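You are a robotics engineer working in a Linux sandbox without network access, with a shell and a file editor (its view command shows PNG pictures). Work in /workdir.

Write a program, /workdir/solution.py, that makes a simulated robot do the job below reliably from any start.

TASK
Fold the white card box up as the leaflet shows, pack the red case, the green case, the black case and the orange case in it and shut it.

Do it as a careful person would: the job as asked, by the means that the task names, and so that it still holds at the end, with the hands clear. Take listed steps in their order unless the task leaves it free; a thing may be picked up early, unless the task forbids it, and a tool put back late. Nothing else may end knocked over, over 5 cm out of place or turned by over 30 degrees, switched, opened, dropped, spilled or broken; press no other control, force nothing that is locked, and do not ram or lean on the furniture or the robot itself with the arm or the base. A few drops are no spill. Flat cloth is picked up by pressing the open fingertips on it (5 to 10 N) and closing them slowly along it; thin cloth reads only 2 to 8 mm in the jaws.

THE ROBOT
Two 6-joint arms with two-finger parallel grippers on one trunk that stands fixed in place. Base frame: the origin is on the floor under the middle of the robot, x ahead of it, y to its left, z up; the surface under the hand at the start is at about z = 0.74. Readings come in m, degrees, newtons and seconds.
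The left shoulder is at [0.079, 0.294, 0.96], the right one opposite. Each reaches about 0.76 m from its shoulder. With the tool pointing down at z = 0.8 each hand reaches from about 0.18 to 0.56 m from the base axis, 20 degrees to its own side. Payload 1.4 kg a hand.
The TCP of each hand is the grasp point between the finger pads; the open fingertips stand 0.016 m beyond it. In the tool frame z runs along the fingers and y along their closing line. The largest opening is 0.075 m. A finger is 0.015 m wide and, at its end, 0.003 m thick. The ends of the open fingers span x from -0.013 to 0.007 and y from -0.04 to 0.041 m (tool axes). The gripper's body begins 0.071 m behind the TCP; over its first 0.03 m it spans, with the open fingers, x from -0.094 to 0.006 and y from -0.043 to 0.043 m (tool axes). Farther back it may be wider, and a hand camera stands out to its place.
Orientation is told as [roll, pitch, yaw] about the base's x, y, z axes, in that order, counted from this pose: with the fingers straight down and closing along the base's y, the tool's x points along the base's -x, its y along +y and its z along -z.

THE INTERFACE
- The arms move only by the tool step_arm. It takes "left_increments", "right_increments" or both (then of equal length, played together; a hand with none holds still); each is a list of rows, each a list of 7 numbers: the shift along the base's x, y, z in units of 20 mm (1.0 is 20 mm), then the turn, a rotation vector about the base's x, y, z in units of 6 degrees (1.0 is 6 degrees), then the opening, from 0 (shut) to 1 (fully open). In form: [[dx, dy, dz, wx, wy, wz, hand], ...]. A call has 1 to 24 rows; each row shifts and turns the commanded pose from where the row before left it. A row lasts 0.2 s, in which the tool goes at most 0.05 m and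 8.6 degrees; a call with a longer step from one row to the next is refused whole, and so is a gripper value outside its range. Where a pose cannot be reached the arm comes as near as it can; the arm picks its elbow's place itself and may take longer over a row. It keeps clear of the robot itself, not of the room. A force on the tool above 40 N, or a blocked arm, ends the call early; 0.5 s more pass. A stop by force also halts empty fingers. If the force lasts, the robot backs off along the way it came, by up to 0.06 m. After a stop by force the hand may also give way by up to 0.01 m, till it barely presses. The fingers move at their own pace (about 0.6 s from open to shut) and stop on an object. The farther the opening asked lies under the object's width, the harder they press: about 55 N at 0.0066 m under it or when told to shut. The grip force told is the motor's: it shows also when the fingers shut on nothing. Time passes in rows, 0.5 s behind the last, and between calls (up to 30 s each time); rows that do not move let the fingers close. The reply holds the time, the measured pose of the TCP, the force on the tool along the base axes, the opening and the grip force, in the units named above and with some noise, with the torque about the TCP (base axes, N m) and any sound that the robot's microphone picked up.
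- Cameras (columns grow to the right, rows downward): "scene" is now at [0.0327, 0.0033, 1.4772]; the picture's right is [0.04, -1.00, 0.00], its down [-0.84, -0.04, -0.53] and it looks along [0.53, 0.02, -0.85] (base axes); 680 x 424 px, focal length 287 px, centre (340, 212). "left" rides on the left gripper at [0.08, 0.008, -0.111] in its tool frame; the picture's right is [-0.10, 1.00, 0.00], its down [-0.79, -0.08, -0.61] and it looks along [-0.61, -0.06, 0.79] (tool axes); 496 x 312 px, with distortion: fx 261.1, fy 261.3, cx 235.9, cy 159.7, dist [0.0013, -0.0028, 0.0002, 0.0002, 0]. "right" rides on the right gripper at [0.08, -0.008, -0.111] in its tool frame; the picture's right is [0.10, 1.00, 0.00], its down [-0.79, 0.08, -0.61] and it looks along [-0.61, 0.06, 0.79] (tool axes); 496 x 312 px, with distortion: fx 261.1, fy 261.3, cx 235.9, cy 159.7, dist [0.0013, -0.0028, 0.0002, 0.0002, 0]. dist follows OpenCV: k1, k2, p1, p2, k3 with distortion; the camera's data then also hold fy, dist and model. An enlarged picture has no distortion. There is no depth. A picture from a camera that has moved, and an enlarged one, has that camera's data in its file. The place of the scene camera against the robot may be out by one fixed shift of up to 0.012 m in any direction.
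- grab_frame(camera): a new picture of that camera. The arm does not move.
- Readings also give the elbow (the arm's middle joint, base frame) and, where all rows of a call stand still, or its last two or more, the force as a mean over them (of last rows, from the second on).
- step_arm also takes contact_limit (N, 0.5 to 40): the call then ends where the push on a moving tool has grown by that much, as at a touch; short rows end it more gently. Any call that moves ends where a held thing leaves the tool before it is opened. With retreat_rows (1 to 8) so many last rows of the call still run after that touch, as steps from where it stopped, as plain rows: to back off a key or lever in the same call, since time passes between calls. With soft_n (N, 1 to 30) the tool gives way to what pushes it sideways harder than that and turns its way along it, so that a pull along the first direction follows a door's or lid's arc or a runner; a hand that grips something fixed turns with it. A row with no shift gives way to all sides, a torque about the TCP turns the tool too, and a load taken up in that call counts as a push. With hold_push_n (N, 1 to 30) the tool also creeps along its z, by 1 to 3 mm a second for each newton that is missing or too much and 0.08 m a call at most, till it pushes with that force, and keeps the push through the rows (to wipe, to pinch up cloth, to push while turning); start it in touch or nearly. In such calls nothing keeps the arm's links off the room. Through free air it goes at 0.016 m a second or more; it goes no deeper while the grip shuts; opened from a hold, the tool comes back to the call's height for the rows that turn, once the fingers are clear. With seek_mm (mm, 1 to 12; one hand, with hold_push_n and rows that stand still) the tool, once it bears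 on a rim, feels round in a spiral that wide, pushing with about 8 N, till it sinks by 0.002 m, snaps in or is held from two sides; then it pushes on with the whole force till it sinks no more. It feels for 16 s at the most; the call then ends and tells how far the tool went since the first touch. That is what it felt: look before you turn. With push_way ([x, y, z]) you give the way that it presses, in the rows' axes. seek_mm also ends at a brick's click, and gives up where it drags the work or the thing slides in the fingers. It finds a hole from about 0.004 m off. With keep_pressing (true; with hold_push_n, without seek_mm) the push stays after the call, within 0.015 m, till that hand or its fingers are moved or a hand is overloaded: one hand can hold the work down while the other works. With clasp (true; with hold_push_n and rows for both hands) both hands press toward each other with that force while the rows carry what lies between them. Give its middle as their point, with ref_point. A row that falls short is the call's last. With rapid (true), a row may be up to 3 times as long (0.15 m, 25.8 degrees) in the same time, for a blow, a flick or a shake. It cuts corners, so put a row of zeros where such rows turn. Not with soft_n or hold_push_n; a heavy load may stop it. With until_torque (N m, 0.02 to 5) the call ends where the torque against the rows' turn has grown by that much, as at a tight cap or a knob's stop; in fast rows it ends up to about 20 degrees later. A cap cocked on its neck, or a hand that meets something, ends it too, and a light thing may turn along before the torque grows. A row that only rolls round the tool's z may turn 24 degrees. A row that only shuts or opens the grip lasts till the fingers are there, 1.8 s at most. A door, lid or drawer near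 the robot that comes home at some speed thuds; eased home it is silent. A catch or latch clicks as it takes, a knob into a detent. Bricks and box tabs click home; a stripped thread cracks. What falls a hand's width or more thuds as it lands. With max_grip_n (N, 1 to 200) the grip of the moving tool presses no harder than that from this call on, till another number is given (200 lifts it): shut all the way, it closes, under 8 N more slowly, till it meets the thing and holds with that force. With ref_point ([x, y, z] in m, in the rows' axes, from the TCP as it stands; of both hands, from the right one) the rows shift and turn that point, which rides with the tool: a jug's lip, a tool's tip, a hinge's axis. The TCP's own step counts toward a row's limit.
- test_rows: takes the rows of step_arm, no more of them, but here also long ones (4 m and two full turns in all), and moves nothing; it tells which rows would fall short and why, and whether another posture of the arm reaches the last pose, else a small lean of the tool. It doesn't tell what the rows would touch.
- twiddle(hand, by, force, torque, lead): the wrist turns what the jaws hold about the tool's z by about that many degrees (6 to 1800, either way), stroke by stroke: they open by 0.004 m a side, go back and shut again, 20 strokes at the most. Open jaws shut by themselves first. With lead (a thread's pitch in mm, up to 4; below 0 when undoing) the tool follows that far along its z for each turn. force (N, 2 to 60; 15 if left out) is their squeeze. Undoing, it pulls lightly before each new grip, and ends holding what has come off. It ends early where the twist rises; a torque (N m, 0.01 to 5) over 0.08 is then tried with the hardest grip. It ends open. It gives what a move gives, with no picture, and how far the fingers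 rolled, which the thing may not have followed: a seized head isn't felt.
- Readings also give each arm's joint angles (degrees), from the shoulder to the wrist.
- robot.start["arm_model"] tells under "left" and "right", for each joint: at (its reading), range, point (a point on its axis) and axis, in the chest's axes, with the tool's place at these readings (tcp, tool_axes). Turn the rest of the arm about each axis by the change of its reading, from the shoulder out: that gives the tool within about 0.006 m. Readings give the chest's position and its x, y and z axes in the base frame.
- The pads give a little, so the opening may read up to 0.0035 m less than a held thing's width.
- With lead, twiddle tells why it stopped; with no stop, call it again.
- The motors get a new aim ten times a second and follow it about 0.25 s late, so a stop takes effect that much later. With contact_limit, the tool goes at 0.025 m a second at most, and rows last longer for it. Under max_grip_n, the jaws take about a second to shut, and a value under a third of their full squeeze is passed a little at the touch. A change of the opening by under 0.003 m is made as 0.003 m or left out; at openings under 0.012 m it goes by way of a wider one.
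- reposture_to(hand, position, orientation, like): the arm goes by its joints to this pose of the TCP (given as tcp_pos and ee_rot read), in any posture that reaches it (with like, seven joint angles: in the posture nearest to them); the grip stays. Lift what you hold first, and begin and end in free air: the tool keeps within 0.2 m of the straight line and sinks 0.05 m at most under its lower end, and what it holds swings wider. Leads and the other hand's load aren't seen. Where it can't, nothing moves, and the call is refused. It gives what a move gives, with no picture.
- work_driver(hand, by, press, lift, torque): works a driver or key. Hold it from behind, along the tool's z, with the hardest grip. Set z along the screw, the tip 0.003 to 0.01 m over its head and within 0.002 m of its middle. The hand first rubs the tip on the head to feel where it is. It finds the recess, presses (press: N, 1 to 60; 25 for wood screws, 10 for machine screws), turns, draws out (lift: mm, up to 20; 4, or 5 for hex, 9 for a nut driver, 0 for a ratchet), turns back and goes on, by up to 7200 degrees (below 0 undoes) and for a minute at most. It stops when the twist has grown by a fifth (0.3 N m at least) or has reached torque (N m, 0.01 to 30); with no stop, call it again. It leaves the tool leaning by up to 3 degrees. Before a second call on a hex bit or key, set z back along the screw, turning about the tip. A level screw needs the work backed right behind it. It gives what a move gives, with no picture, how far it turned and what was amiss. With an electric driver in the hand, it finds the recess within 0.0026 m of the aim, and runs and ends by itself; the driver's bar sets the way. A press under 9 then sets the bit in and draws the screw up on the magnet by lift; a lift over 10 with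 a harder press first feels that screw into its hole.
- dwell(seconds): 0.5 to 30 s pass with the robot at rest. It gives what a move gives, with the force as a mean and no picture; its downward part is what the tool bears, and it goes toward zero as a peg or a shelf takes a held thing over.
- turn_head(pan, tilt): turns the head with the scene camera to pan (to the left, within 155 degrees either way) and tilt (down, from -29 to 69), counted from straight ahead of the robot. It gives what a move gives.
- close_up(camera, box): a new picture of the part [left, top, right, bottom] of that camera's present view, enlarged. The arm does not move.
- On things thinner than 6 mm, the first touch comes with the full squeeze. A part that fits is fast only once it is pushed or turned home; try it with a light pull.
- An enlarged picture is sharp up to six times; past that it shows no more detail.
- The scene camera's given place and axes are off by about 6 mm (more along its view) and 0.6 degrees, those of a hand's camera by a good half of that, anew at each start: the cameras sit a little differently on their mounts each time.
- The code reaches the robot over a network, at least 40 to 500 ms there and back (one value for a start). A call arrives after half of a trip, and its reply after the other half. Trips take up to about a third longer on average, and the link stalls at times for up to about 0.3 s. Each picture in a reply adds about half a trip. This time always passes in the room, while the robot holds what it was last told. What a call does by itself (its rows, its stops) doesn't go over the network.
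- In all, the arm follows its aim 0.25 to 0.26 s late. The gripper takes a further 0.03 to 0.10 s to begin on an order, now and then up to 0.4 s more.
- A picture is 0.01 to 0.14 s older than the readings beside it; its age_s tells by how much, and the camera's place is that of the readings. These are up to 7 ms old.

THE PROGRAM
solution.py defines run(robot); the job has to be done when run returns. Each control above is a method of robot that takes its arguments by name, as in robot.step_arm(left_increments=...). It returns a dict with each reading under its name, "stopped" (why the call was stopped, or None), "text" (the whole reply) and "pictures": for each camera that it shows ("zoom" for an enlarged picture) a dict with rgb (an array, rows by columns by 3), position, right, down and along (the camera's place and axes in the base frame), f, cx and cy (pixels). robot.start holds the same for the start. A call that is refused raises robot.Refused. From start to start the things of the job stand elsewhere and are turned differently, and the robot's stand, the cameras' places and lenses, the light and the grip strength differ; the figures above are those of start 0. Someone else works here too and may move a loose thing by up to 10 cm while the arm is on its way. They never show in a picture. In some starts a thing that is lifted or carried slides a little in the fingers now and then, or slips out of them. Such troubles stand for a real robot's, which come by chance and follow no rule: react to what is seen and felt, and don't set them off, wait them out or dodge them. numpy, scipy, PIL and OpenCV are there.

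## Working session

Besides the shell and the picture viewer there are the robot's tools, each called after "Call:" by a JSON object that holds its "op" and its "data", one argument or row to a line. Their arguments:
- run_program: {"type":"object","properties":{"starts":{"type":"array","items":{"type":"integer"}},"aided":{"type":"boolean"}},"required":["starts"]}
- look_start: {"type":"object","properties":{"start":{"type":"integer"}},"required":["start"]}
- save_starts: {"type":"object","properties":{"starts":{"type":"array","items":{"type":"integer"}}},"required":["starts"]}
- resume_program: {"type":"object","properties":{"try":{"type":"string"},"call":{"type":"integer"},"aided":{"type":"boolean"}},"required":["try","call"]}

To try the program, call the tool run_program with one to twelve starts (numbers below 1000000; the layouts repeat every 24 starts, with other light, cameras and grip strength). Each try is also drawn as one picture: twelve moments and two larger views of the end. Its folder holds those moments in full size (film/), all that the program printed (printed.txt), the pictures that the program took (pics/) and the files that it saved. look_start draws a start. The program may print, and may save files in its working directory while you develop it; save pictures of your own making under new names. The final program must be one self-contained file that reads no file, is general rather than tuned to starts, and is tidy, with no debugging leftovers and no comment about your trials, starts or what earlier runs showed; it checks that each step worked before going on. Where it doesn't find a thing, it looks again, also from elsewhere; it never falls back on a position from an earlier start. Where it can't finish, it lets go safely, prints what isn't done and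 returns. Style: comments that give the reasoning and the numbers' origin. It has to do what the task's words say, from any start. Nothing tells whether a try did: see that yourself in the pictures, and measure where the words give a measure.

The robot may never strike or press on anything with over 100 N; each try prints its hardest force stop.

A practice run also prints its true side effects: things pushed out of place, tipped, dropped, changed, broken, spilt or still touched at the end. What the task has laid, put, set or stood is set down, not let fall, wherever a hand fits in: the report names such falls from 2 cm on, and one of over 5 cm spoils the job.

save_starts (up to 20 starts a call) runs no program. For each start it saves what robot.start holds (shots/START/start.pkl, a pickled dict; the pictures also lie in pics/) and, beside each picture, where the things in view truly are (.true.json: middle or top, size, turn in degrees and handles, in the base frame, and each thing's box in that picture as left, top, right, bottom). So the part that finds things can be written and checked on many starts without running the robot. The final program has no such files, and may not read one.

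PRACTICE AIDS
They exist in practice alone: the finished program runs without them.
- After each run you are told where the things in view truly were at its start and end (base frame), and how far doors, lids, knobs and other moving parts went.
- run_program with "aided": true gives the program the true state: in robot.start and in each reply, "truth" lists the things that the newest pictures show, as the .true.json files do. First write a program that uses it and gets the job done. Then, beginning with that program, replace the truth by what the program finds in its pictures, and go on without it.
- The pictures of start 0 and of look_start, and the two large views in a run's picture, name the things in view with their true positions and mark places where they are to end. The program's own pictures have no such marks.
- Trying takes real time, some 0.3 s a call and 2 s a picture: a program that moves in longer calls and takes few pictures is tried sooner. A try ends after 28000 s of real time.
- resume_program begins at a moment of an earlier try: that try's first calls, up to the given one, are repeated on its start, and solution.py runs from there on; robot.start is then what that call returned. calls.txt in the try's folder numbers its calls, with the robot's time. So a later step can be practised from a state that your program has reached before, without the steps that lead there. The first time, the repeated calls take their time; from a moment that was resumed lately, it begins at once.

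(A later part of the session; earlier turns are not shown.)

```bash
cd /workdir; wc -l src/*.py; cat mk.sh; cat src/a_kin.py src/b_move.py
```

```text
  120 src/a_kin.py
  222 src/b_move.py
  177 src/c_see.py
   62 src/d_model.py
  209 src/e_sight.py
   99 src/f_eyes.py
  181 src/g_plan.py
  138 src/h_fold.py
   64 src/i_ears.py
   64 src/j_carry.py
  105 src/k_wall.py
  138 src/l_lid.py
    0 src/x0.py
   19 src/x1.py
   12 src/x2.py
   90 src/z_dev.py
 1700 total
#!/bin/bash
cd /workdir/src; cat [a-w]_*.py z_dev.py $1.py > ../solution.py; python3 -m py_compile ../solution.py
import re
from copy import copy
from itertools import product

import cv2
import numpy as np
from scipy import ndimage as ndi
from scipy.optimize import least_squares
from scipy.spatial.transform import Rotation

rad, deg = np.radians, np.degrees
HANDS = ("left", "right")
SIDE = {"left": 1, "right": -1}
TABLE = 0.74


class Trouble(Exception):
    """A step that could not be done."""


# ---------------------------------------------------------------- geometry

def rot_x(a):
    c, s = np.cos(a), np.sin(a)
    return np.array([[1, 0, 0], [0, c, -s], [0, s, c]])


def rot_y(a):
    c, s = np.cos(a), np.sin(a)
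    return np.array([[c, 0, s], [0, 1, 0], [-s, 0, c]])


def rot_z(a):
    c, s = np.cos(a), np.sin(a)
    return np.array([[c, -s, 0], [s, c, 0], [0, 0, 1]])


def turn(vector):
    return cv2.Rodrigues(np.asarray(vector, float))[0]


def turn_vector(R):
    return Rotation.from_matrix(R).as_rotvec()


def unit(v):
    return np.asarray(v, float) / np.linalg.norm(v)


def wrap(a, period=2 * np.pi):
    return (a + period / 2) % period - period / 2


DOWN = np.diag([-1.0, 1.0, -1.0])


def from_angles(roll, pitch, yaw):
    """Tool axes for an orientation as the readings give it."""
    return rot_z(rad(yaw)) @ rot_y(rad(pitch)) @ rot_x(rad(roll)) @ DOWN


# ---------------------------------------------------------------- the arms
# Link lengths and joint ranges are those of robot.start["arm_model"], without its idle third
# joint. Poses in this program are those of the middle of the fingers' end, not of the TCP.

LOW = rad([-148, -88, 2, -88, 2, -118])
HIGH = rad([173, 118, 175, 88, 178, 118])
LEVEL = np.array([[0.0, 0, 1], [0, 1, 0], [-1, 0, 0]])   # tool axes of the straight wrist
TIP = np.array([0.001, 0, 0.016])                        # the fingers' end, from the TCP
WRIST = np.array([0.045, 0, 0.1823])                     # the fingers' end, from the wrist
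GAP = 0.075


def chain(hand, q):
    """Points and axes of the six joints, then place and axes of the fingers' end."""
    s = SIDE[hand]
    R1 = rot_z(-s * q[0])
    R2 = R1 @ rot_y(q[1])
    R3 = R2 @ rot_y(q[2] - np.pi / 2)
    R4 = R3 @ rot_y(q[3])
    R5 = R4 @ rot_z(s * (q[4] - np.pi / 2))
    R = R5 @ rot_x(-s * q[5]) @ LEVEL
    points = np.cumsum([[0.06, 0.3 * s, 0.96], R1 @ [0.02, 0, 0], R2 @ [0, 0, 0.264],
                        R3 @ [0.245, 0, 0.06], R4 @ [0.074, 0, 0], [0, 0, 0]], axis=0)
    axes = np.array([[0, 0, -s], R1[:, 1], R1[:, 1], R1[:, 1], s * R4[:, 2], -s * R5[:, 0]])
    return points, axes, points[5] + R @ WRIST, R


def forward(hand, q):
    return chain(hand, q)[2:]


def inverse(hand, p, R):
    """Joint angles with the elbow up, or None where the arm is too short."""
    s = SIDE[hand]
    w = p - R @ WRIST - [0.06, 0.3 * s, 0.96]
    swing = np.arctan2(w[1], w[0])
    M = rot_z(-swing) @ R @ LEVEL.T
    pitch = np.arctan2(-M[2, 0], M[0, 0])
    out, up = np.hypot(w[0], w[1]) - 0.02 - 0.074 * np.cos(pitch), w[2] + 0.074 * np.sin(pitch)
    upper, fore = 0.264, np.hypot(0.245, 0.06)
    c = (out ** 2 + up ** 2 - upper ** 2 - fore ** 2) / (2 * upper * fore)
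    if abs(c) > 1:
        return None
    bend = np.arccos(c)
    shoulder = np.arctan2(out, up) - np.arctan2(fore * np.sin(bend), upper + fore * c)
    elbow = bend + np.arctan2(0.06, 0.245)
    return np.array([-s * swing, shoulder, elbow, pitch - shoulder - elbow + np.pi / 2,
                     np.pi / 2 + s * np.arcsin(np.clip(M[1, 0], -1, 1)),
                     -s * np.arctan2(-M[1, 2], M[1, 1])])


def sag(hand, q):
    """The two wrist hinges give 0.8 degrees per N m under the gripper's weight."""
    points, axes, _, R = chain(hand, q)
    out = np.zeros(6)
    for j in (3, 4):
        lever = 1.05 * (points[5] - points[j]) + 0.7 * 0.07 * R[:, 2]
        out[j] = rad(0.8) * axes[j] @ np.cross(lever, [0, 0, -9.81])
    return out


# ---------------------------------------------------------------- motion

STIFFNESS = np.array([80.0, 80, 80, 10, 10, 10])        # N m per radian, from pressing on a table
GIVE = rad([0, 0, 0, 0.8, 0.8, 0.8])                    # per N m: what the wrist gives unread
SOFTEST = 180                                           # N per m, across the tool
FRICTION = rad([0.25, 0.62, 0.40, 0.25, 0.35, 0.35])    # how far a moving joint trails its command


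class Way:
    """A waypoint: place and axes of the fingers' end, opening (m), push on the work (N)."""

    def __init__(self, p=None, R=None, gap=None, push=(0, 0, 0)):
        self.p = None if p is None else np.array(p, float)
        self.R, self.gap, self.push = R, gap, np.array(push, float)

    def after(self, last):
        return Way(last.p if self.p is None else self.p, last.R if self.R is None else self.R,
                   last.gap if self.gap is None else self.gap, self.push)

    def toward(self, other, t):
        return Way(self.p + t * (other.p - self.p), turn(t * turn_vector(other.R @ self.R.T)) @ self.R,
                   self.gap + t * (other.gap - self.gap), self.push + t * (other.push - self.push))

    def moved(self, *shift):
        return Way(self.p + np.ravel(shift), self.R, self.gap)


def dense(ways, step):
    """The same path with its waypoints about step (m) apart."""
    far = np.r_[0, np.cumsum([np.linalg.norm(b.p - a.p) for a, b in zip(ways, ways[1:])])]
    at = np.interp(np.linspace(0, far[-1], int(far[-1] / step) + 2), far, np.arange(len(ways)))
    return [ways[i].toward(ways[i + 1], t - i) for t, i in zip(at, np.minimum(at.astype(int), len(ways) - 2))]


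def bending(hand, q, push):
    """How far the command must lie beyond the joints for this push."""
    points, axes, p, _ = chain(hand, q)
    return np.cross(axes, p - points) @ push * (1 / STIFFNESS + GIVE)


class Arm:
    """One arm: where it truly is, and the commands that bring it to a true pose."""

    def __init__(self, hand, reply):
        self.hand = hand
        self.offset = np.zeros(6)      # true joint angles less their readings
        self.shift = np.zeros(3)       # true place of the arm's foot less the nominal one
        self.droop = np.zeros(6)       # readings less commands, apart from friction
        self.read(reply)
        self.restart()

    def read(self, reply):
        R = from_angles(*reply[self.hand + "_ee_rot"])
        self.told = (np.array(reply[self.hand + "_tcp_pos"]) + R @ TIP, R)
        self.q = inverse(self.hand, *self.told)
        if self.q is None:
            self.q = rad(np.delete(reply[self.hand + "_joint angles"], 2))
        self.gap = reply[self.hand + "_opening"]
        self.force = np.array(reply[self.hand + "_wrist_force"])  #dev

    def restart(self):
        """At the start and after a stop the robot's command is the pose that it reads."""
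        self.command, self.q_command = self.told, self.q.copy()
        self.q_aim, self.way = self.q.copy(), np.zeros(6)
        self.goal = Way(*self.pose(), min(self.gap, GAP))

    def true(self, q):
        p, R = forward(self.hand, q + self.offset)
        return p + self.shift, R

    def joints(self, p, R):
        q = inverse(self.hand, p - self.shift, R)
        return None if q is None else q - self.offset

    def spare(self, p, R):
        """Degrees left to the nearest joint limit; a nearly straight elbow counts as one."""
        q = self.joints(p, R)
        return -90.0 if q is None else deg(min((q - LOW).min(), (HIGH - q).min(), q[2] - rad(22)))

    def pose(self):
        torque = STIFFNESS * (self.q - self.q_command - self.droop + self.way * FRICTION)
        return self.true(self.q + sag(self.hand, self.q) + GIVE * torque)

    def reading_for(self, p, R):
        if self.spare(p, R) < -3:
            raise Trouble(f"the {self.hand} hand can't reach {np.round(p, 3)}")
        q = self.joints(p, R)
        return q - sag(self.hand, q + self.offset)

    def row(self, goal):
        """The row that leads on to goal, with friction and the wanted push allowed for."""
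        q = self.reading_for(goal.p, goal.R)
        self.way = np.clip(self.way + (q - self.q_aim) / rad(0.15), -1, 1)
        self.q_aim, self.goal = q, goal
        return self.row_to(q + self.way * FRICTION - self.droop + bending(self.hand, q, goal.push))

    def row_to(self, q):
        self.q_command = np.clip(q, LOW + 0.005, HIGH - 0.005)
        (p0, R0), (p, R) = self.command, forward(self.hand, self.q_command)
        self.command = (p, R)
        shift, spin = (p - R @ TIP) - (p0 - R0 @ TIP), turn_vector(R @ R0.T)
        return [*(shift / 0.02).tolist(), *(deg(spin) / 6).tolist(), float(np.clip(self.goal.gap / GAP, 0, 1))]

    def trial_rows(self, ways, shift):
        """The rows for these waypoints, with nothing changed in the arm's state."""
        twin = copy(self)
        return [twin.row(Way(w.p + shift, w.R, w.gap, w.push)) for w in ways]

    def miss(self):
        return self.pose()[0] - self.goal.p


class Body:
    """Both arms, moved together along waypoints."""

    def __init__(self, robot):
        self.robot = robot
        self.arm = {h: Arm(h, robot.start) for h in HANDS}

    def send(self, rows, **options):
        """One row a step for each hand; gives the number of steps done before the fingers lost touch."""
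        pieces, steps = {h: [] for h in rows}, []
        for i, step in enumerate(np.array(list(rows.values())).swapaxes(0, 1)):
            count = int(max(np.linalg.norm(step[:, :3], axis=1).max() / 2.4, np.linalg.norm(step[:, 3:6], axis=1).max() / 1.4)) + 1
            for h, row in zip(rows, step):
                pieces[h] += [[*(row[:6] / count).tolist(), float(row[6])]] * count
            steps += [i] * count
        size = int(np.ceil(len(steps) / np.ceil(len(steps) / 24)))
        for i in range(0, len(steps), size):
            self.reply = self.robot.step_arm(**{h + "_increments": r[i:i + size] for h, r in pieces.items()}, **options)
            for arm in self.arm.values():
                arm.read(self.reply)
            stop = self.reply["stopped"] or "".join(line for line in self.reply["text"].split("\n") if "out of reach" in line)
            if stop:
                for h in rows:
                    self.arm[h].restart()
                if "left the tool" not in stop:
                    raise Trouble(f"a move was cut short: {stop}")
                log("LOST", stop)  #dev
                return steps[min(i + int(re.search(r"row (\d+)", stop).group(1)), len(steps)) - 1]
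        return steps[-1] + 1

    def move(self, paths, step=0.015, spin=5.0, rest=0, carrying=False, **options):
        """Straight lines through each hand's waypoints, step (m) and spin (degrees) a row at most."""
        paths = {h: [p] if isinstance(p, Way) else p for h, p in paths.items()}
        last = {h: self.arm[h].goal for h in paths}
        goals = {h: [] for h in paths}
        for i in range(max(map(len, paths.values()))):
            ends = {h: p[i].after(last[h]) if i < len(p) else last[h] for h, p in paths.items()}
            count = max(max(np.linalg.norm(e.p - last[h].p) / step,
                            deg(np.linalg.norm(turn_vector(e.R @ last[h].R.T))) / spin,
                            np.linalg.norm(e.push - last[h].push) / 3,
                            abs(e.gap - last[h].gap) / 0.025, 1) for h, e in ends.items())
            count = int(np.ceil(count - 1e-6))
            for h, e in ends.items():
                goals[h] += [last[h].toward(e, (k + 1) / count) for k in range(count)]
            last = ends
        for h in paths:
            for g in goals[h]:
                self.arm[h].reading_for(g.p, g.R)
        goals = {h: g + g[-1:] * rest for h, g in goals.items()}
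        # Card that slides between the fingers ends a call as a lost load does; the move then goes on.
        for _ in range(8):
            done = self.send({h: [self.arm[h].row(g) for g in goals[h]] for h in paths}, **options)
            goals = {h: g[done:] for h, g in goals.items()}
            if not any(goals.values()):
                return
            if carrying:
                break
        raise Trouble("what the hand held has left it")

    def travel(self, paths, **options):
        """A brisk move through free air; the miss at its end tells how the arm droops."""
        self.move(paths, step=0.03, spin=6.0, **options)
        for h in paths:
            arm = self.arm[h]
            arm.droop += 0.35 * np.clip(arm.q - arm.q_aim, -0.03, 0.03)

    def follow(self, hand, ways, most=2.2, backing=None):
        """Creep along close waypoints against a load that is known only roughly.

        Each step aims just beyond where the finger has got to, and its lag or lead corrects the
        push, so the soft arm never winds up far enough to shoot ahead.
        """
        arm, places = self.arm[hand], np.array([w.p for w in ways])
        ahead = [unit(d) for d in np.gradient(places, axis=0)]
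        expected = [max(w.push @ d, 1.0) for w, d in zip(ways, ahead)]
        here, more = 0, 0.0
        self.move({hand: ways[0]}, step=0.004)
        for _ in range(2 * len(ways) + 10):
            way, direction, size = ways[here + 1], ahead[here + 1], expected[here + 1]
            goals = {hand: Way(way.p, way.R, way.gap, way.push + more * (way.push / size if more > 0 else direction))}
            if backing:
                goals.update(backing(goals[hand]))
            self.move(goals)
            self.trace(hand, 2)  #dev
            more = max(more - SOFTEST * arm.miss() @ direction, -size)
            distance = np.linalg.norm(places - arm.pose()[0], axis=1)
            here = distance.argmin()
            if here == len(ways) - 1:
                return True
            if distance[here] > 0.014 or more + size > most * max(expected):
                break
        return False

    def settle(self, hands, within=0.0015, tries=3):
        """Take up what is left of the miss, in free air."""
        for _ in range(tries):
            rows = {}
            for h in hands:
                arm = self.arm[h]
                if np.linalg.norm(arm.miss()) > within:
                    error = arm.q_aim - arm.q
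                    way = np.where(abs(error) > rad(0.2), np.sign(error), arm.way)
                    q = arm.q_command + np.where(way * arm.way < 0, (way - arm.way) * FRICTION * 0.8, 0)
                    arm.way = way
                    rows[h] = [arm.row_to(q + np.where(abs(error) > rad(0.12), 0.8 * error, 0))]
            if not rows:
                return
            self.send(rows)
```

```bash
cd /workdir; cat src/c_see.py src/d_model.py
```

```text
# ---------------------------------------------------------------- the box
# Box frame: origin on the table under the middle of the floor, x toward the lid, y to the left,
# z up. The outline is the left half of the flat blank in mm, measured on an enlarged picture.

HALF = np.array([
    (-151.5, 0), (-151.5, 30.2), (-154.6, 32), (-154.6, 63), (-151.5, 65.5), (-151.5, 80.8), (-111.5, 84),
    (-104.7, 84), (-104.7, 87), (-58.5, 87), (-58.5, 90), (-113, 90), (-113, 117.8), (-93.3, 127.5),
    (-58.5, 127.5), (-58.5, 129.5), (58.5, 129.5), (58.5, 127.5), (89, 127.5), (108.8, 117.6), (108.8, 90),
    (58.5, 90), (58.5, 86.5), (104.7, 86.5), (104.7, 82.5), (111.5, 82.5), (112.3, 88.7), (116.5, 95.2),
    (125, 103), (135.5, 109.8), (149, 116.6), (197, 116.6), (210.3, 82.5), (216.5, 82.5), (216.5, 77.3),
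    (251.3, 65), (251.3, 0)]) / 1000
OUTLINE = np.vstack([HALF, (HALF * [1, -1])[-2:0:-1]])
CARD = 0.003      # height of the flat card's upper face


def rim_points(polygon, step=0.004, shortest=0.008, trim=0.003):
    """Points along a polygon's sides, and the outward normals there."""
    x, y = polygon.T
    sense = np.sign(np.sum(x * np.roll(y, -1) - y * np.roll(x, -1)))
    points, normals = [], []
    for a, b in zip(polygon, np.roll(polygon, -1, 0)):
        length = np.linalg.norm(b - a)
        if length >= shortest:
            t = (b - a) / length
            for s in np.linspace(trim, length - trim, int((length - 2 * trim) / step) + 1):
                points.append(a + t * s)
                normals.append(sense * np.array([t[1], -t[0]]))
    return np.array(points), np.array(normals)


def blank_rim():
    """The blank's rim against the table, without the narrow slits beside the ears."""
    p, n = rim_points(OUTLINE)
    keep = ~((abs(abs(p[:, 1]) - 0.088) < 0.004) & (abs(n[:, 1]) > 0.9) & (p[:, 0] < 0.11))
    return np.c_[p, np.full(len(p), CARD)][keep], np.c_[n, np.zeros(len(n))][keep]


class Frame:
    """A place and turn on the table."""

    def __init__(self, x, y, yaw):
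        self.x, self.y, self.yaw = x, y, wrap(yaw)
        self.origin, self.R = np.array([x, y, TABLE]), rot_z(yaw)

    def __call__(self, *point):
        return self.origin + np.asarray(point[0] if len(point) == 1 else point, float) @ self.R.T

    def local(self, point):
        return (np.asarray(point) - self.origin) @ self.R

    def toward(self, other, t):
        return Frame(self.x + t * (other.x - self.x), self.y + t * (other.y - self.y), self.yaw + t * wrap(other.yaw - self.yaw))

    def distance(self, other):
        """Shift and turn in one measure: how far points 0.12 m from the origin go at most."""
        return np.hypot(other.x - self.x, other.y - self.y) + 0.12 * abs(wrap(other.yaw - self.yaw))

    def __repr__(self):  #dev
        return f"({self.x:.4f}, {self.y:.4f}, {deg(self.yaw):.1f})"  #dev


# ---------------------------------------------------------------- pictures

class View:
    """A picture and the camera that took it."""

    def __init__(self, picture):
        self.rgb = picture["rgb"]
        self.smooth = cv2.GaussianBlur(self.rgb.astype(np.float32), (0, 0), 0.7)
        self.place = np.array(picture["position"], float)
        u, _, v = np.linalg.svd(np.array([picture["right"], picture["down"], picture["along"]]).T)
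        self.axes = u @ v
        self.f = np.array([picture["f"], picture.get("fy", picture["f"])])
        self.centre = np.array([picture["cx"], picture["cy"]])
        self.dist = picture.get("dist")

    def pixel(self, points, place=None, axes=None):
        d = (np.asarray(points) - (self.place if place is None else place)) @ (self.axes if axes is None else axes)
        depth = np.maximum(d[..., 2], 1e-3)
        x, y = d[..., 0] / depth, d[..., 1] / depth
        if self.dist is not None:
            k1, k2, p1, p2, k3 = self.dist
            r = np.minimum(x * x + y * y, 2.0)
            g = 1 + r * (k1 + r * (k2 + r * k3))
            x, y = x * g + 2 * p1 * x * y + p2 * (r + 2 * x * x), y * g + p1 * (r + 2 * y * y) + 2 * p2 * x * y
        return np.stack([x, y], -1) * self.f + self.centre

    def ground(self, points, z):
        """Where the rays through these points meet a level plane."""
        rays = np.asarray(points) - self.place
        return self.place + rays * ((z - self.place[2]) / rays[..., 2:])

    def inside(self, uv, border=4):
        return ((uv > border) & (uv < np.array(self.rgb.shape[1::-1]) - border)).all(-1)

    def colour(self, uv):
        uv = (uv - 0.5).astype(np.float32)
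        return cv2.remap(self.smooth, uv[..., 0], uv[..., 1], cv2.INTER_LINEAR)

    def top_view(self, x, y, z):
        """The picture laid on a level grid; what lies outside it is black."""
        X, Y = np.meshgrid(x, y, indexing="ij")
        return self.colour(self.pixel(np.stack([X, Y, np.full_like(X, z)], -1)))

    def rim(self, points, normals, reach):
        """Seek the step from card to table across each rim point: found?, pixel, pixel normal."""
        uv = self.pixel(points)
        along = self.pixel(points + 0.001 * np.cross(normals, [0, 0, 1.0])) - uv
        n = along[:, ::-1] * [1, -1]
        n /= np.linalg.norm(n, axis=1)[:, None] + 1e-9
        n *= np.sign((n * (self.pixel(points + 0.001 * normals) - uv)).sum(1))[:, None]
        t = np.arange(-reach - 3, reach + 3.01, 0.5)
        profile = self.colour(uv[:, None] + n[:, None] * t[None, :, None])
        drop = np.zeros(profile.shape[:2])
        drop[:, 2:-2] = profile[:, :-4, 0] - profile[:, 4:, 0]
        valid = drop * (blueness(np.roll(profile, -6, 1)) > 0.12)
        valid[:, :6] = valid[:, -6:] = 0
        k, i = np.clip(valid.argmax(1), 1, len(t) - 2), np.arange(len(uv))
        a, b, c = drop[i, k - 1], drop[i, k], drop[i, k + 1]
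        peak = t[k] + 0.5 * np.clip(0.5 * (a - c) / np.minimum(a - 2 * b + c, -1e-6), -1, 1)
        return self.inside(uv) & (valid[i, k] > 12), uv + n * peak[:, None], n


def blueness(rgb):
    """About 0.35 on the blue table and near 0 on card, arms and walls."""
    return (rgb[..., 2] - rgb[..., 0]) / (rgb[..., 2] + rgb[..., 0] + 10)


def fit_rim(view, frame, reaches):
    """Move the view's camera till the blank's rim fits; gives the number of points that agree."""
    points, normals = blank_rim()
    points, normals = frame(points), normals @ frame.R.T
    for reach in reaches:
        found, uv, n = view.rim(points, normals, reach)
        if found.sum() < 30:
            return 0

        def misses(x):
            seen = view.pixel(points[found], view.place + x[:3], turn(x[3:]) @ view.axes)
            return np.r_[((seen - uv[found]) * n[found]).sum(1), x[:3] / 0.02, x[3:] / 0.1]

        fit = least_squares(misses, np.zeros(6), loss="cauchy", f_scale=max(0.4, reach / 6), x_scale=0.01)
        view.place, view.axes = view.place + fit.x[:3], turn(fit.x[3:]) @ view.axes
    view.spread = np.linalg.inv(fit.jac.T @ fit.jac) * 0.4 ** 2
    return int((abs(fit.fun[:-6]) < 0.7).sum())


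def fit_camera(view, frame):
    """The view with its camera where the blank shows it to be, or None. A hand may be turned by
    6 degrees against its reading, so the fit starts from several sides."""
    best = (80, None)
    for nudge in rad([(0, 0, 0), (4, 0, 0), (-4, 0, 0), (0, 4, 0), (0, -4, 0), (0, 0, 6), (0, 0, -6)]):
        trial = copy(view)
        trial.axes = view.axes @ turn(nudge)
        count = fit_rim(trial, frame, (24, 14, 8, 4, 3))
        if count > best[0] and np.linalg.norm(trial.place - view.place) < 0.045:
            best = (count, trial)
        if best[0] > 140:
            break
    log('  rim', best[0])  #dev
    return best[1]


def finger_apex(view, guess):
    """The outermost point of a dark fingertip that stands before the white card."""
    scale = view.f[0] / 261
    x0, y0 = np.maximum(guess - 26 * scale, 0).astype(int)
    x1, y1 = (guess + 26 * scale).astype(int)
    grey = cv2.resize(view.smooth[y0:y1, x0:x1].mean(2), None, fx=4, fy=4, interpolation=cv2.INTER_CUBIC)
    dark, light = np.percentile(grey, [3, 70])
    parts, _ = ndi.label(grey < (dark + light) / 2)
    rows, columns = np.nonzero(parts == np.bincount(parts[-1], minlength=2)[1:].argmax() + 1)
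    if len(rows) == 0 or light < 1.6 * dark:
        return None
    return np.array([x0 + (columns[rows < rows.min() + 6 * scale].mean() + 0.5) / 4, y0 + rows.min() / 4])


# ---------------------------------------------------------------- the box's panels
# Each panel: parent, middle of its crease, the way it extends from there, and its outline when
# flat (mm). The creases lie in the middle of the card's thickness.

def mirrored(half):
    return half + [(u, -v) for u, v in half[::-1]]


def box_panels():
    panels = {
        "floor": (None, (0, 0), (1, 0), mirrored([(-61.5, 86.5), (61.5, 86.5)])),
        "front wall": ("floor", (-61.5, 0), (-1, 0), mirrored([(-104.5, 87), (-61.5, 87)])),
        "wall top": ("front wall", (-104.5, 0), (-1, 0), mirrored([(-111.5, 84), (-104.5, 84)])),
        "inner wall": ("wall top", (-111.5, 0), (-1, 0), mirrored([(-151.5, 80.8), (-111.5, 84)])),
        "back wall": ("floor", (61.5, 0), (1, 0), mirrored([(61.5, 86.5), (104.5, 86.5)])),
        "lid": ("back wall", (104.5, 0), (1, 0), mirrored([(104.5, 82.5), (216.5, 82.5)])),
        "flap": ("lid", (216.5, 0), (1, 0), mirrored([(216.5, 77.3), (251.3, 65)]))}
    for name, s in SIDE.items():
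        for part, (parent, crease, out, outline) in {
            "side": ("floor", (0, 86.5), (0, 1), [(-58.5, 86.5), (-58.5, 129.5), (58.5, 129.5), (58.5, 86.5)]),
            "front ear": (name + " side", (-58.5, 108.7), (-1, 0),
                          [(-58.5, 90), (-113, 90), (-113, 117.8), (-93.3, 127.5), (-58.5, 127.5)]),
            "back ear": (name + " side", (58.5, 108.7), (1, 0),
                         [(58.5, 127.5), (89, 127.5), (108.8, 117.6), (108.8, 90), (58.5, 90)]),
            "wing": ("lid", (173, 82.5), (0, 1), [(111.5, 82.5), (116.5, 95.2), (125, 103), (135.5, 109.8),
                                                  (149, 116.6), (197, 116.6), (210.3, 82.5)])}.items():
            flip = np.array([1, s])
            panels[f"{name} {part}"] = (parent, crease * flip, out * flip, outline * flip)
    return {name: (parent, np.r_[crease, 1.5] / 1000, np.r_[out, 0.0], np.c_[outline, np.full(len(outline), 1.5)] / 1000)
            for name, (parent, crease, out, outline) in panels.items()}


PANELS = box_panels()


def family(name):
    """A panel and all that hang on it."""
    return [name] + [n for child in PANELS if PANELS[child][0] == name for n in family(child)]


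def folding(name, angles):
    """Turn and shift that take a panel from the flat blank to its place at these crease angles."""
    parent, crease, out, _ = PANELS[name]
    if parent is None:
        return np.eye(3), np.zeros(3)
    R, t = folding(parent, angles)
    bend = turn(np.cross(out, [0, 0, 1.0]) * rad(angles.get(name, 0)))
    return R @ bend, R @ (crease - bend @ crease) + t


def folded(name, points, angles):
    R, t = folding(name, angles)
    return points @ R.T + t


def standing_edges(angles, leave=()):
    """Points along the panels' edges that stand clear of the table, in the box frame."""
    points = np.vstack([folded(name, np.c_[(p := rim_points(outline[:, :2], 0.008, 0.004, 0)[0]), np.full(len(p), CARD / 2)], angles)
                        for name, (_, _, _, outline) in PANELS.items() if name not in leave])
    return points[points[:, 2] > 0.006]
```

```bash
cd /workdir; cat src/e_sight.py src/f_eyes.py
```

```text
# ---------------------------------------------------------------- seeing the box

def facets(name):
    """Corners, middles, outward normals and kinds (1 white, 2 brown cut edge) of a flat panel's facets."""
    outline, up = PANELS[name][3], np.array([0, 0, CARD / 2])
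    creases = [PANELS[n][1:3] for n in PANELS if n != "floor" and name in (n, PANELS[n][0])]
    found = [(outline + s * up, s * unit(up), 1) for s in (1, -1)]
    for a, b in zip(outline, np.roll(outline, -1, 0)):
        normal = unit(np.cross(b - a, up))
        creased = any(abs((a - middle) @ out) + abs((b - middle) @ out) < 0.001 for middle, out in creases)
        found.append((np.array([a + up, b + up, b - up, a - up]), normal * np.sign(normal @ (a - outline.mean(0))), 2 - creased))
    corners, normals, kinds = zip(*found)
    starts = np.cumsum([0] + [len(c) for c in corners])
    return np.vstack(corners), starts, np.array([c.mean(0) for c in corners]), np.array(normals), kinds


FACETS = {name: facets(name) for name in PANELS}


def draw_box(shape, eye, to_pixel, box, angles):
    """Paint the facets that face the eye, the lowest first, which is near enough from above."""
    canvas, found = np.zeros(shape, np.uint8), []
    for name, (corners, starts, middles, normals, kinds) in FACETS.items():
        R, t = folding(name, angles)
        middles, uv = middles @ R.T + t, np.round(to_pixel(box(corners @ R.T + t)) * 16).astype(np.int32)
        for i in np.nonzero(((box.local(eye) - middles) * (normals @ R.T)).sum(1) > 0)[0]:
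            found.append((middles[i, 2], uv[starts[i]:starts[i + 1]], kinds[i]))
    for _, uv, kind in sorted(found, key=lambda facet: facet[0]):
        cv2.fillConvexPoly(canvas, uv, kind, shift=4)
    return canvas


def grown(mask, pixels):
    return cv2.dilate(mask.astype(np.uint8), cv2.getStructuringElement(cv2.MORPH_ELLIPSE, (2 * pixels + 1,) * 2))


def search_box(view, angles):
    """Slide and turn the box's outline over a top view: card inside it, table around it."""
    cell, half = 0.004, 72
    x, y = np.arange(-0.1, 1.0, cell), np.arange(-0.7, 0.7, cell)
    top = view.top_view(x, y, TABLE + CARD)
    table = blueness(top) > 0.17
    seen = (~table & (top[..., 0] > 2.0 * np.median(top[table][:, 0]))).astype(np.float32) - table
    best = (-1, None)
    for yaw in rad(np.arange(0, 360, 3)):
        box = Frame(0.42, 0, yaw)
        shape = draw_box((2 * half + 1,) * 2, view.place,
                         lambda p: (view.ground(p, TABLE + CARD) - box.origin)[:, 1::-1] / cell + half, box, angles) > 0
        ring, band = grown(shape, 3) * ~shape, grown(~shape, 3) * shape
        pattern = (0.2 * shape / shape.sum() + 0.4 * band / band.sum() - 0.4 * ring / ring.sum()).astype(np.float32)
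        _, score, _, (j, i) = cv2.minMaxLoc(cv2.matchTemplate(seen, pattern, cv2.TM_CCORR))
        if score > best[0]:
            best = (score, Frame(x[i + half], y[j + half], yaw))
    return best[1]


def align(difference, x, steps, blurs):
    """Gauss-Newton steps that shrink a blurred difference between a drawing and a picture.

    A number that changes nothing in the drawing keeps its value.
    """
    def blurred(x, blur):
        layers = cv2.resize(difference(x).astype(np.float32), None, fx=0.5, fy=0.5, interpolation=cv2.INTER_AREA)
        return cv2.GaussianBlur(layers, (0, 0), blur).ravel()

    for blur in blurs:
        moves = np.diag(steps) * blur * 0.7
        J = np.array([blurred(x + d, blur) - blurred(x - d, blur) for d in moves]) / 2
        x = x - np.clip(np.linalg.solve(J @ J.T + 0.3 * np.eye(len(x)), J @ blurred(x, blur)), -3, 3) @ moves
    return x


class Sight:
    """A picture sorted into table, white card and brown cut edges, and the box that explains it."""

    def __init__(self, view):
        self.view, blue, red = view, blueness(view.smooth), view.smooth[..., 0]
        table, card = np.median(blue[blue > 0.2]), np.median(blue[red > np.percentile(red, 92)])
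        self.table = np.clip((blue - card) / (table - card) * 3 - 1, 0, 1) * (view.smooth[..., 2] > view.smooth[..., 1])
        warm = cv2.GaussianBlur(np.maximum(card - blue, 0), (0, 0), 1)
        thin = cv2.morphologyEx(warm, cv2.MORPH_TOPHAT, cv2.getStructuringElement(cv2.MORPH_ELLIPSE, (11, 11)))
        self.brown = np.clip(thin / 0.1, 0, 1)
        bright = np.clip(red / np.median(red[blue > 0.2]) - 1.3, 0, 1)
        self.white = bright * (1 - self.table) * np.clip(1.5 - abs(blue - card) / 0.1, 0, 1)

    def drawing(self, box, angles):
        return draw_box(self.table.shape, self.view.place, lambda p: self.view.pixel(p) - 0.5, box, angles)

    def score(self, box, angles):
        kinds = self.drawing(box, angles)
        return (self.white - self.table)[kinds == 1].sum() + (4 * self.brown - self.table)[kinds == 2].sum()

    def misfit(self, box, angles):
        """Table inside the outline and card just outside it, in pixels for each pixel of its length."""
        shape = self.drawing(box, angles) > 0
        inside, around = grown(~shape, 2) == 0, grown(shape, 12) > grown(shape, 2)
        length = max((grown(shape, 1) > shape).sum(), 1)
        return self.table[inside].sum() / length, self.white[around].sum() / length

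    def refine(self, box, angles, free, blurs):
        # Other things say nothing about the outline, and a cut edge doesn't look brown beside the table.
        known = np.clip(self.table + self.white + self.brown, 0, 1)
        inland = 1.5 * (1 - cv2.dilate(self.table, np.ones((7, 7))))

        def difference(x):
            kinds = self.drawing(Frame(*x[:3]), {**angles, **dict(zip(free, x[3:]))})
            return np.dstack([known * ((kinds == 0) - self.table), inland * ((kinds == 2) - self.brown)])

        x = align(difference, np.r_[box.x, box.y, box.yaw, [angles.get(name, 0) for name in free]],
                  [0.001, 0.001, 0.008] + [2.0] * len(free), blurs)
        return Frame(*x[:3]), {**angles, **dict(zip(free, np.maximum(x[3:], 0)))}

    def fit(self, box, guesses, free):
        """Place and angles, from the best of these guesses at the angles."""
        for blurs in ((5, 5, 3), (3, 2, 2)):
            angles = max(guesses, key=lambda guess: self.score(box, guess))
            box, angles = self.refine(box, angles, free if blurs[0] < 5 else [], blurs)
        return self.refine(box, angles, free, (2, 1, 1, 1))


# ---------------------------------------------------------------- seeing the cases
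# Colours as shares of red, green and blue, once the picture is balanced on the table's colour.

CASE, CASE_HEIGHT = 0.038, 0.018
TABLE_COLOUR = np.array([0.29, 0.41, 0.57])
SHARES = {"red": (0.58, 0.21, 0.21), "green": (0.24, 0.47, 0.29), "black": (0.335, 0.335, 0.33), "orange": (0.53, 0.315, 0.155)}
CASE_CORNERS = np.array(list(product((-CASE / 2, CASE / 2), (-CASE / 2, CASE / 2), (0, CASE_HEIGHT))))


def likeness(rgb, name):
    """From 0 to 1, how much each pixel looks like this case."""
    table = (blueness(rgb) > 0.2) & (rgb[..., 2] > rgb[..., 1])
    rgb = rgb / np.median(rgb[table], axis=0) * TABLE_COLOUR
    total = rgb.sum(-1) + 1e-3
    off = np.linalg.norm(rgb / total[..., None] - SHARES[name], axis=-1)
    return np.clip(2.2 - off / 0.035, 0, 1) * (np.clip((1.35 - total) / 0.25, 0, 1) if name == "black" else 1)


def search_case(view, name):
    """The middle of the likeliest patch of this colour and of a case's size, or None."""
    cell = 0.002
    x, y = np.arange(0.12, 0.9, cell), np.arange(-0.54, 0.54, cell)
    like = likeness(view.top_view(x, y, TABLE + 0.012), name)
    radius = np.hypot(*np.mgrid[-18:19, -18:19]) * cell
    disc, ring = radius < 0.018, (radius > 0.03) & (radius < 0.036)
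    match = cv2.filter2D(like.astype(np.float32), -1, disc / disc.sum() - 1.2 * ring / ring.sum())
    _, score, _, (j, i) = cv2.minMaxLoc(match)
    log('   ', name, round(score, 2), round(x[i], 3), round(y[j], 3))  #dev
    return Frame(x[i], y[j], 0) if score > 0.3 else None


def fit_case(view, name, guess, base=0.0):
    """The place and turn of a case that stands base above the table, or None if it isn't there."""
    def drawing(x):
        hull = cv2.convexHull(np.round((view.pixel(Frame(*x)(CASE_CORNERS + [0, 0, base])) - 0.5) * 16).astype(np.int32))
        return cv2.fillConvexPoly(np.zeros(view.rgb.shape[:2], np.uint8), hull, 1, shift=4)

    # The gold print is filled in, and what lies over 25 mm from the expected outline is left out.
    size = np.linalg.norm(view.pixel(guess(0.001, 0, 0)) - view.pixel(guess(0, 0.001, 0))) / np.sqrt(2)
    x = np.array([guess.x, guess.y, guess.yaw])
    like = likeness(view.smooth, name) * grown(drawing(x), int(25 * size))
    parts, count = ndi.label(ndi.binary_fill_holes(cv2.morphologyEx(like, cv2.MORPH_CLOSE, np.ones((int(3 * size) | 1,) * 2)) > 0.5))
    if count == 0:
        return None
    patch = (parts == np.argmax(ndi.sum(drawing(x), parts, range(1, count + 1))) + 1).astype(np.float32)
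    x = align(lambda x: drawing(x) - patch, x, [0.001, 0.001, 1e-6], (6, 6, 4))
    x[2] = min(rad(np.arange(0, 90, 10)), key=lambda yaw: abs(drawing([*x[:2], yaw]) - patch).sum())
    x = align(lambda x: drawing(x) - patch, x, [0.001, 0.001, 0.04], (3, 2, 1, 1))
    wrong = abs(drawing(x) - patch).sum() / max(drawing(x).sum(), 1)
    log('    fit', name, Frame(*x), round(wrong, 2))  #dev
    return Frame(*x) if wrong < 0.3 and drawing(x).any() else None


# ---------------------------------------------------------------- seeing what else is there

class Surroundings:
    """Where the table is bare or holds only the box and the cases, and what stands on the rest."""

    CELL = 0.005

    def __init__(self, view, box, angles, cases):
        x, y = np.arange(0.05, 0.95, self.CELL), np.arange(-0.62, 0.62, self.CELL)
        self.corner = np.array([x[0], y[0]])

        def cell(points):
            return (view.ground(points, TABLE)[:, :2] - self.corner)[:, ::-1] / self.CELL

        top = view.top_view(x, y, TABLE)
        table = (blueness(top) > 0.15) & (top[..., 2] > top[..., 1])
        ours = draw_box(table.shape, view.place, cell, box, angles)
        for case in cases:
            cv2.circle(ours, tuple(cell(case(0, 0, 0.009)[None])[0].round().astype(int).tolist()), 6, 1, -1)
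        parts, _ = ndi.label(table)
        table = parts == np.bincount(parts[parts > 0]).argmax()
        bare = table | (grown(ours, 2) > 0)
        self.front = x[np.argmax(table[:, abs(y) < 0.4].mean(1) > 0.25)]
        bare[x < self.front + 0.015] = True
        taken = cv2.morphologyEx(1 - bare.astype(np.uint8), cv2.MORPH_OPEN, np.ones((2, 2))) > 0
        self.free = ndi.distance_transform_edt(~taken) * self.CELL
        # A thing can be no taller than its picture allows: the point above its rim must be taken too.
        rim = np.argwhere(taken & (grown(~taken, 1) > 0))[::2] * self.CELL + self.corner
        points = np.vstack([np.c_[rim, np.full(len(rim), TABLE + z)] for z in (0.008, 0.03, 0.055, 0.08, 0.11)])
        self.points = points[(self.clearance(view.ground(points, TABLE)) < 0.004) & (abs(points[:, 1]) < 0.5) & (points[:, 0] < 0.82)]

    def clearance(self, points):
        i, j = ((np.atleast_2d(points)[:, :2] - self.corner) / self.CELL).T
        return ndi.map_coordinates(self.free, [i, j], order=1)


# ---------------------------------------------------------------- cameras and their calibration

APEX = np.array([[0.006, 0.0385, -0.0005], [0.006, -0.0385, -0.0005]])   # open fingertips in a hand picture


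class Eyes(Body):
    """The body with its cameras."""

    def __init__(self, robot):
        super().__init__(robot)
        self.mount = {}
        for h in HANDS:
            view, (p, R) = View(robot.start["pictures"][h]), self.arm[h].told
            self.mount[h] = ((view.place - p) @ R, R.T @ view.axes)
        self.scene_error = np.zeros(6)
        self.overview = View(robot.start["pictures"]["scene"])

    def look(self, camera, box=None):
        """A new picture, or an enlarged part of one, with its camera where it truly is."""
        if box is None:
            view = View(self.robot.grab_frame(camera=camera)["pictures"][camera])
        else:
            view = View(self.robot.close_up(camera=camera, box=[int(b) for b in box])["pictures"]["zoom"])
        if camera == "scene":
            view.place, view.axes = view.place + self.scene_error[:3], turn(self.scene_error[3:]) @ view.axes
            if box is None:
                self.overview = view
        else:
            p, R = self.arm[camera].pose()
            view.place, view.axes = p + R @ self.mount[camera][0], R @ self.mount[camera][1]
        return view

    def look_at(self, points, border=6):
        """An enlarged scene picture that holds these points."""
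        uv = self.overview.pixel(np.atleast_2d(points))
        size = np.array(self.overview.rgb.shape[1::-1])
        middle, half = (uv.min(0) + uv.max(0)) / 2, (uv.max(0) - uv.min(0)) / 2 + border
        half = size * np.clip((half / size).max(), 1 / 12, 0.5)
        middle = np.clip(middle, half, size - half)
        return self.look("scene", np.r_[middle - half, middle + half])

    def see_fingertips(self, hand, view, blank):
        """The directions to both open fingertips in a hand's camera, if they stand before white card."""
        expected = (APEX - self.mount[hand][0]) @ self.mount[hand][1]
        behind = blank.local(view.ground(view.place + expected @ view.axes.T, TABLE))
        if min(cv2.pointPolygonTest(OUTLINE.astype(np.float32), tuple(p[:2]), True) for p in behind) < 0.015:
            return None
        view = self.look(hand, (140, 100, 340, 225))
        expected = expected[:, :2] / expected[:, 2:]
        found = [finger_apex(view, uv) for uv in expected * view.f + view.centre]
        if any(uv is None for uv in found):
            return None
        found = (np.array(found) - view.centre) / view.f
        return found if abs(np.diff(found - expected, axis=0)).max() < 0.03 else None

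    def solve_calibration(self, shots, tips, blank):
        """Joint offsets, arm feet and camera mounts that fit the views of the blank; gives its true place."""
        def model(h, x):
            """The offsets turn a hand by degrees, yet at mid-reach its fingertips lie within
            millimetres of their reading: the arm's foot is shifted to match."""
            q = inverse(h, np.array([0.35, 0.3 * SIDE[h], 0.85]), DOWN)
            (a, A), (b, B) = forward(h, q), forward(h, q + x[:6])
            return x[:6], x[6:9] + (a - A @ TIP) - (b - B @ TIP), self.mount[h][0] + x[9:12], turn(x[12:]) @ self.mount[h][1]

        def misses(x):
            box, out = Frame(*x[30:]), []
            models = {h: model(h, part) for h, part in zip(HANDS, x[:30].reshape(2, 15))}
            for h, q, place, axes, weight in shots:
                offset, shift, eye, eye_axes = models[h]
                p, R = forward(h, q + offset + sag(h, q))
                out.append(weight @ np.r_[p + shift + R @ eye - box(place), turn_vector(R @ eye_axes @ (box.R @ axes).T)])
            for h in HANDS:
                if tips[h]:
                    d = (APEX - models[h][2]) @ models[h][3]
                    out.append((d[:, :2] / d[:, 2:] - np.median(tips[h], axis=0)).ravel() / 0.002)
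            return np.r_[np.concatenate(out), x[:30] / np.tile(usual, 2)]

        # The usual sizes of these errors, in radians and metres.
        usual = np.r_[rad([0.4, 0.4, 0.4, 2.5, 2.5, 2.5]), 0.002, 0.002, 0.002, 0.0025, 0.0025, 0.004, np.full(3, 0.005)]
        fit = least_squares(misses, np.r_[np.zeros(30), blank.x, blank.y, blank.yaw], loss="soft_l1", f_scale=2, x_scale=0.01)
        sizes = np.linalg.norm(fit.fun[:6 * len(shots)].reshape(-1, 6), axis=1)
        log('cal', sizes, {h: len(t) for h, t in tips.items()})  #dev
        if sizes.max() > 9 and len(shots) > 6:
            return self.solve_calibration(shots[:sizes.argmax()] + shots[sizes.argmax() + 1:], tips, blank)
        for h, part in zip(HANDS, fit.x[:30].reshape(2, 15)):
            arm = self.arm[h]
            arm.offset, arm.shift, *self.mount[h] = model(h, part)
            arm.goal = Way(*arm.pose(), arm.goal.gap)
            log('  ', deg(arm.offset), arm.shift * 1000, part[9:12] * 1000)  #dev
        return Frame(*fit.x[30:])


def shot_weight(hand, q, view):
    """How surely a view fixes its camera's pose, with the play of the joints allowed for."""
    points, axes, _, _ = chain(hand, q)
    play = np.c_[np.cross(axes, view.place - points), axes].T * rad([0.15, 0.08, 0.08, 0.1, 0.1, 0.1])
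    return np.linalg.cholesky(np.linalg.inv(view.spread + play @ play.T + np.diag([3e-4] * 3 + [1e-3] * 3) ** 2)).T
```

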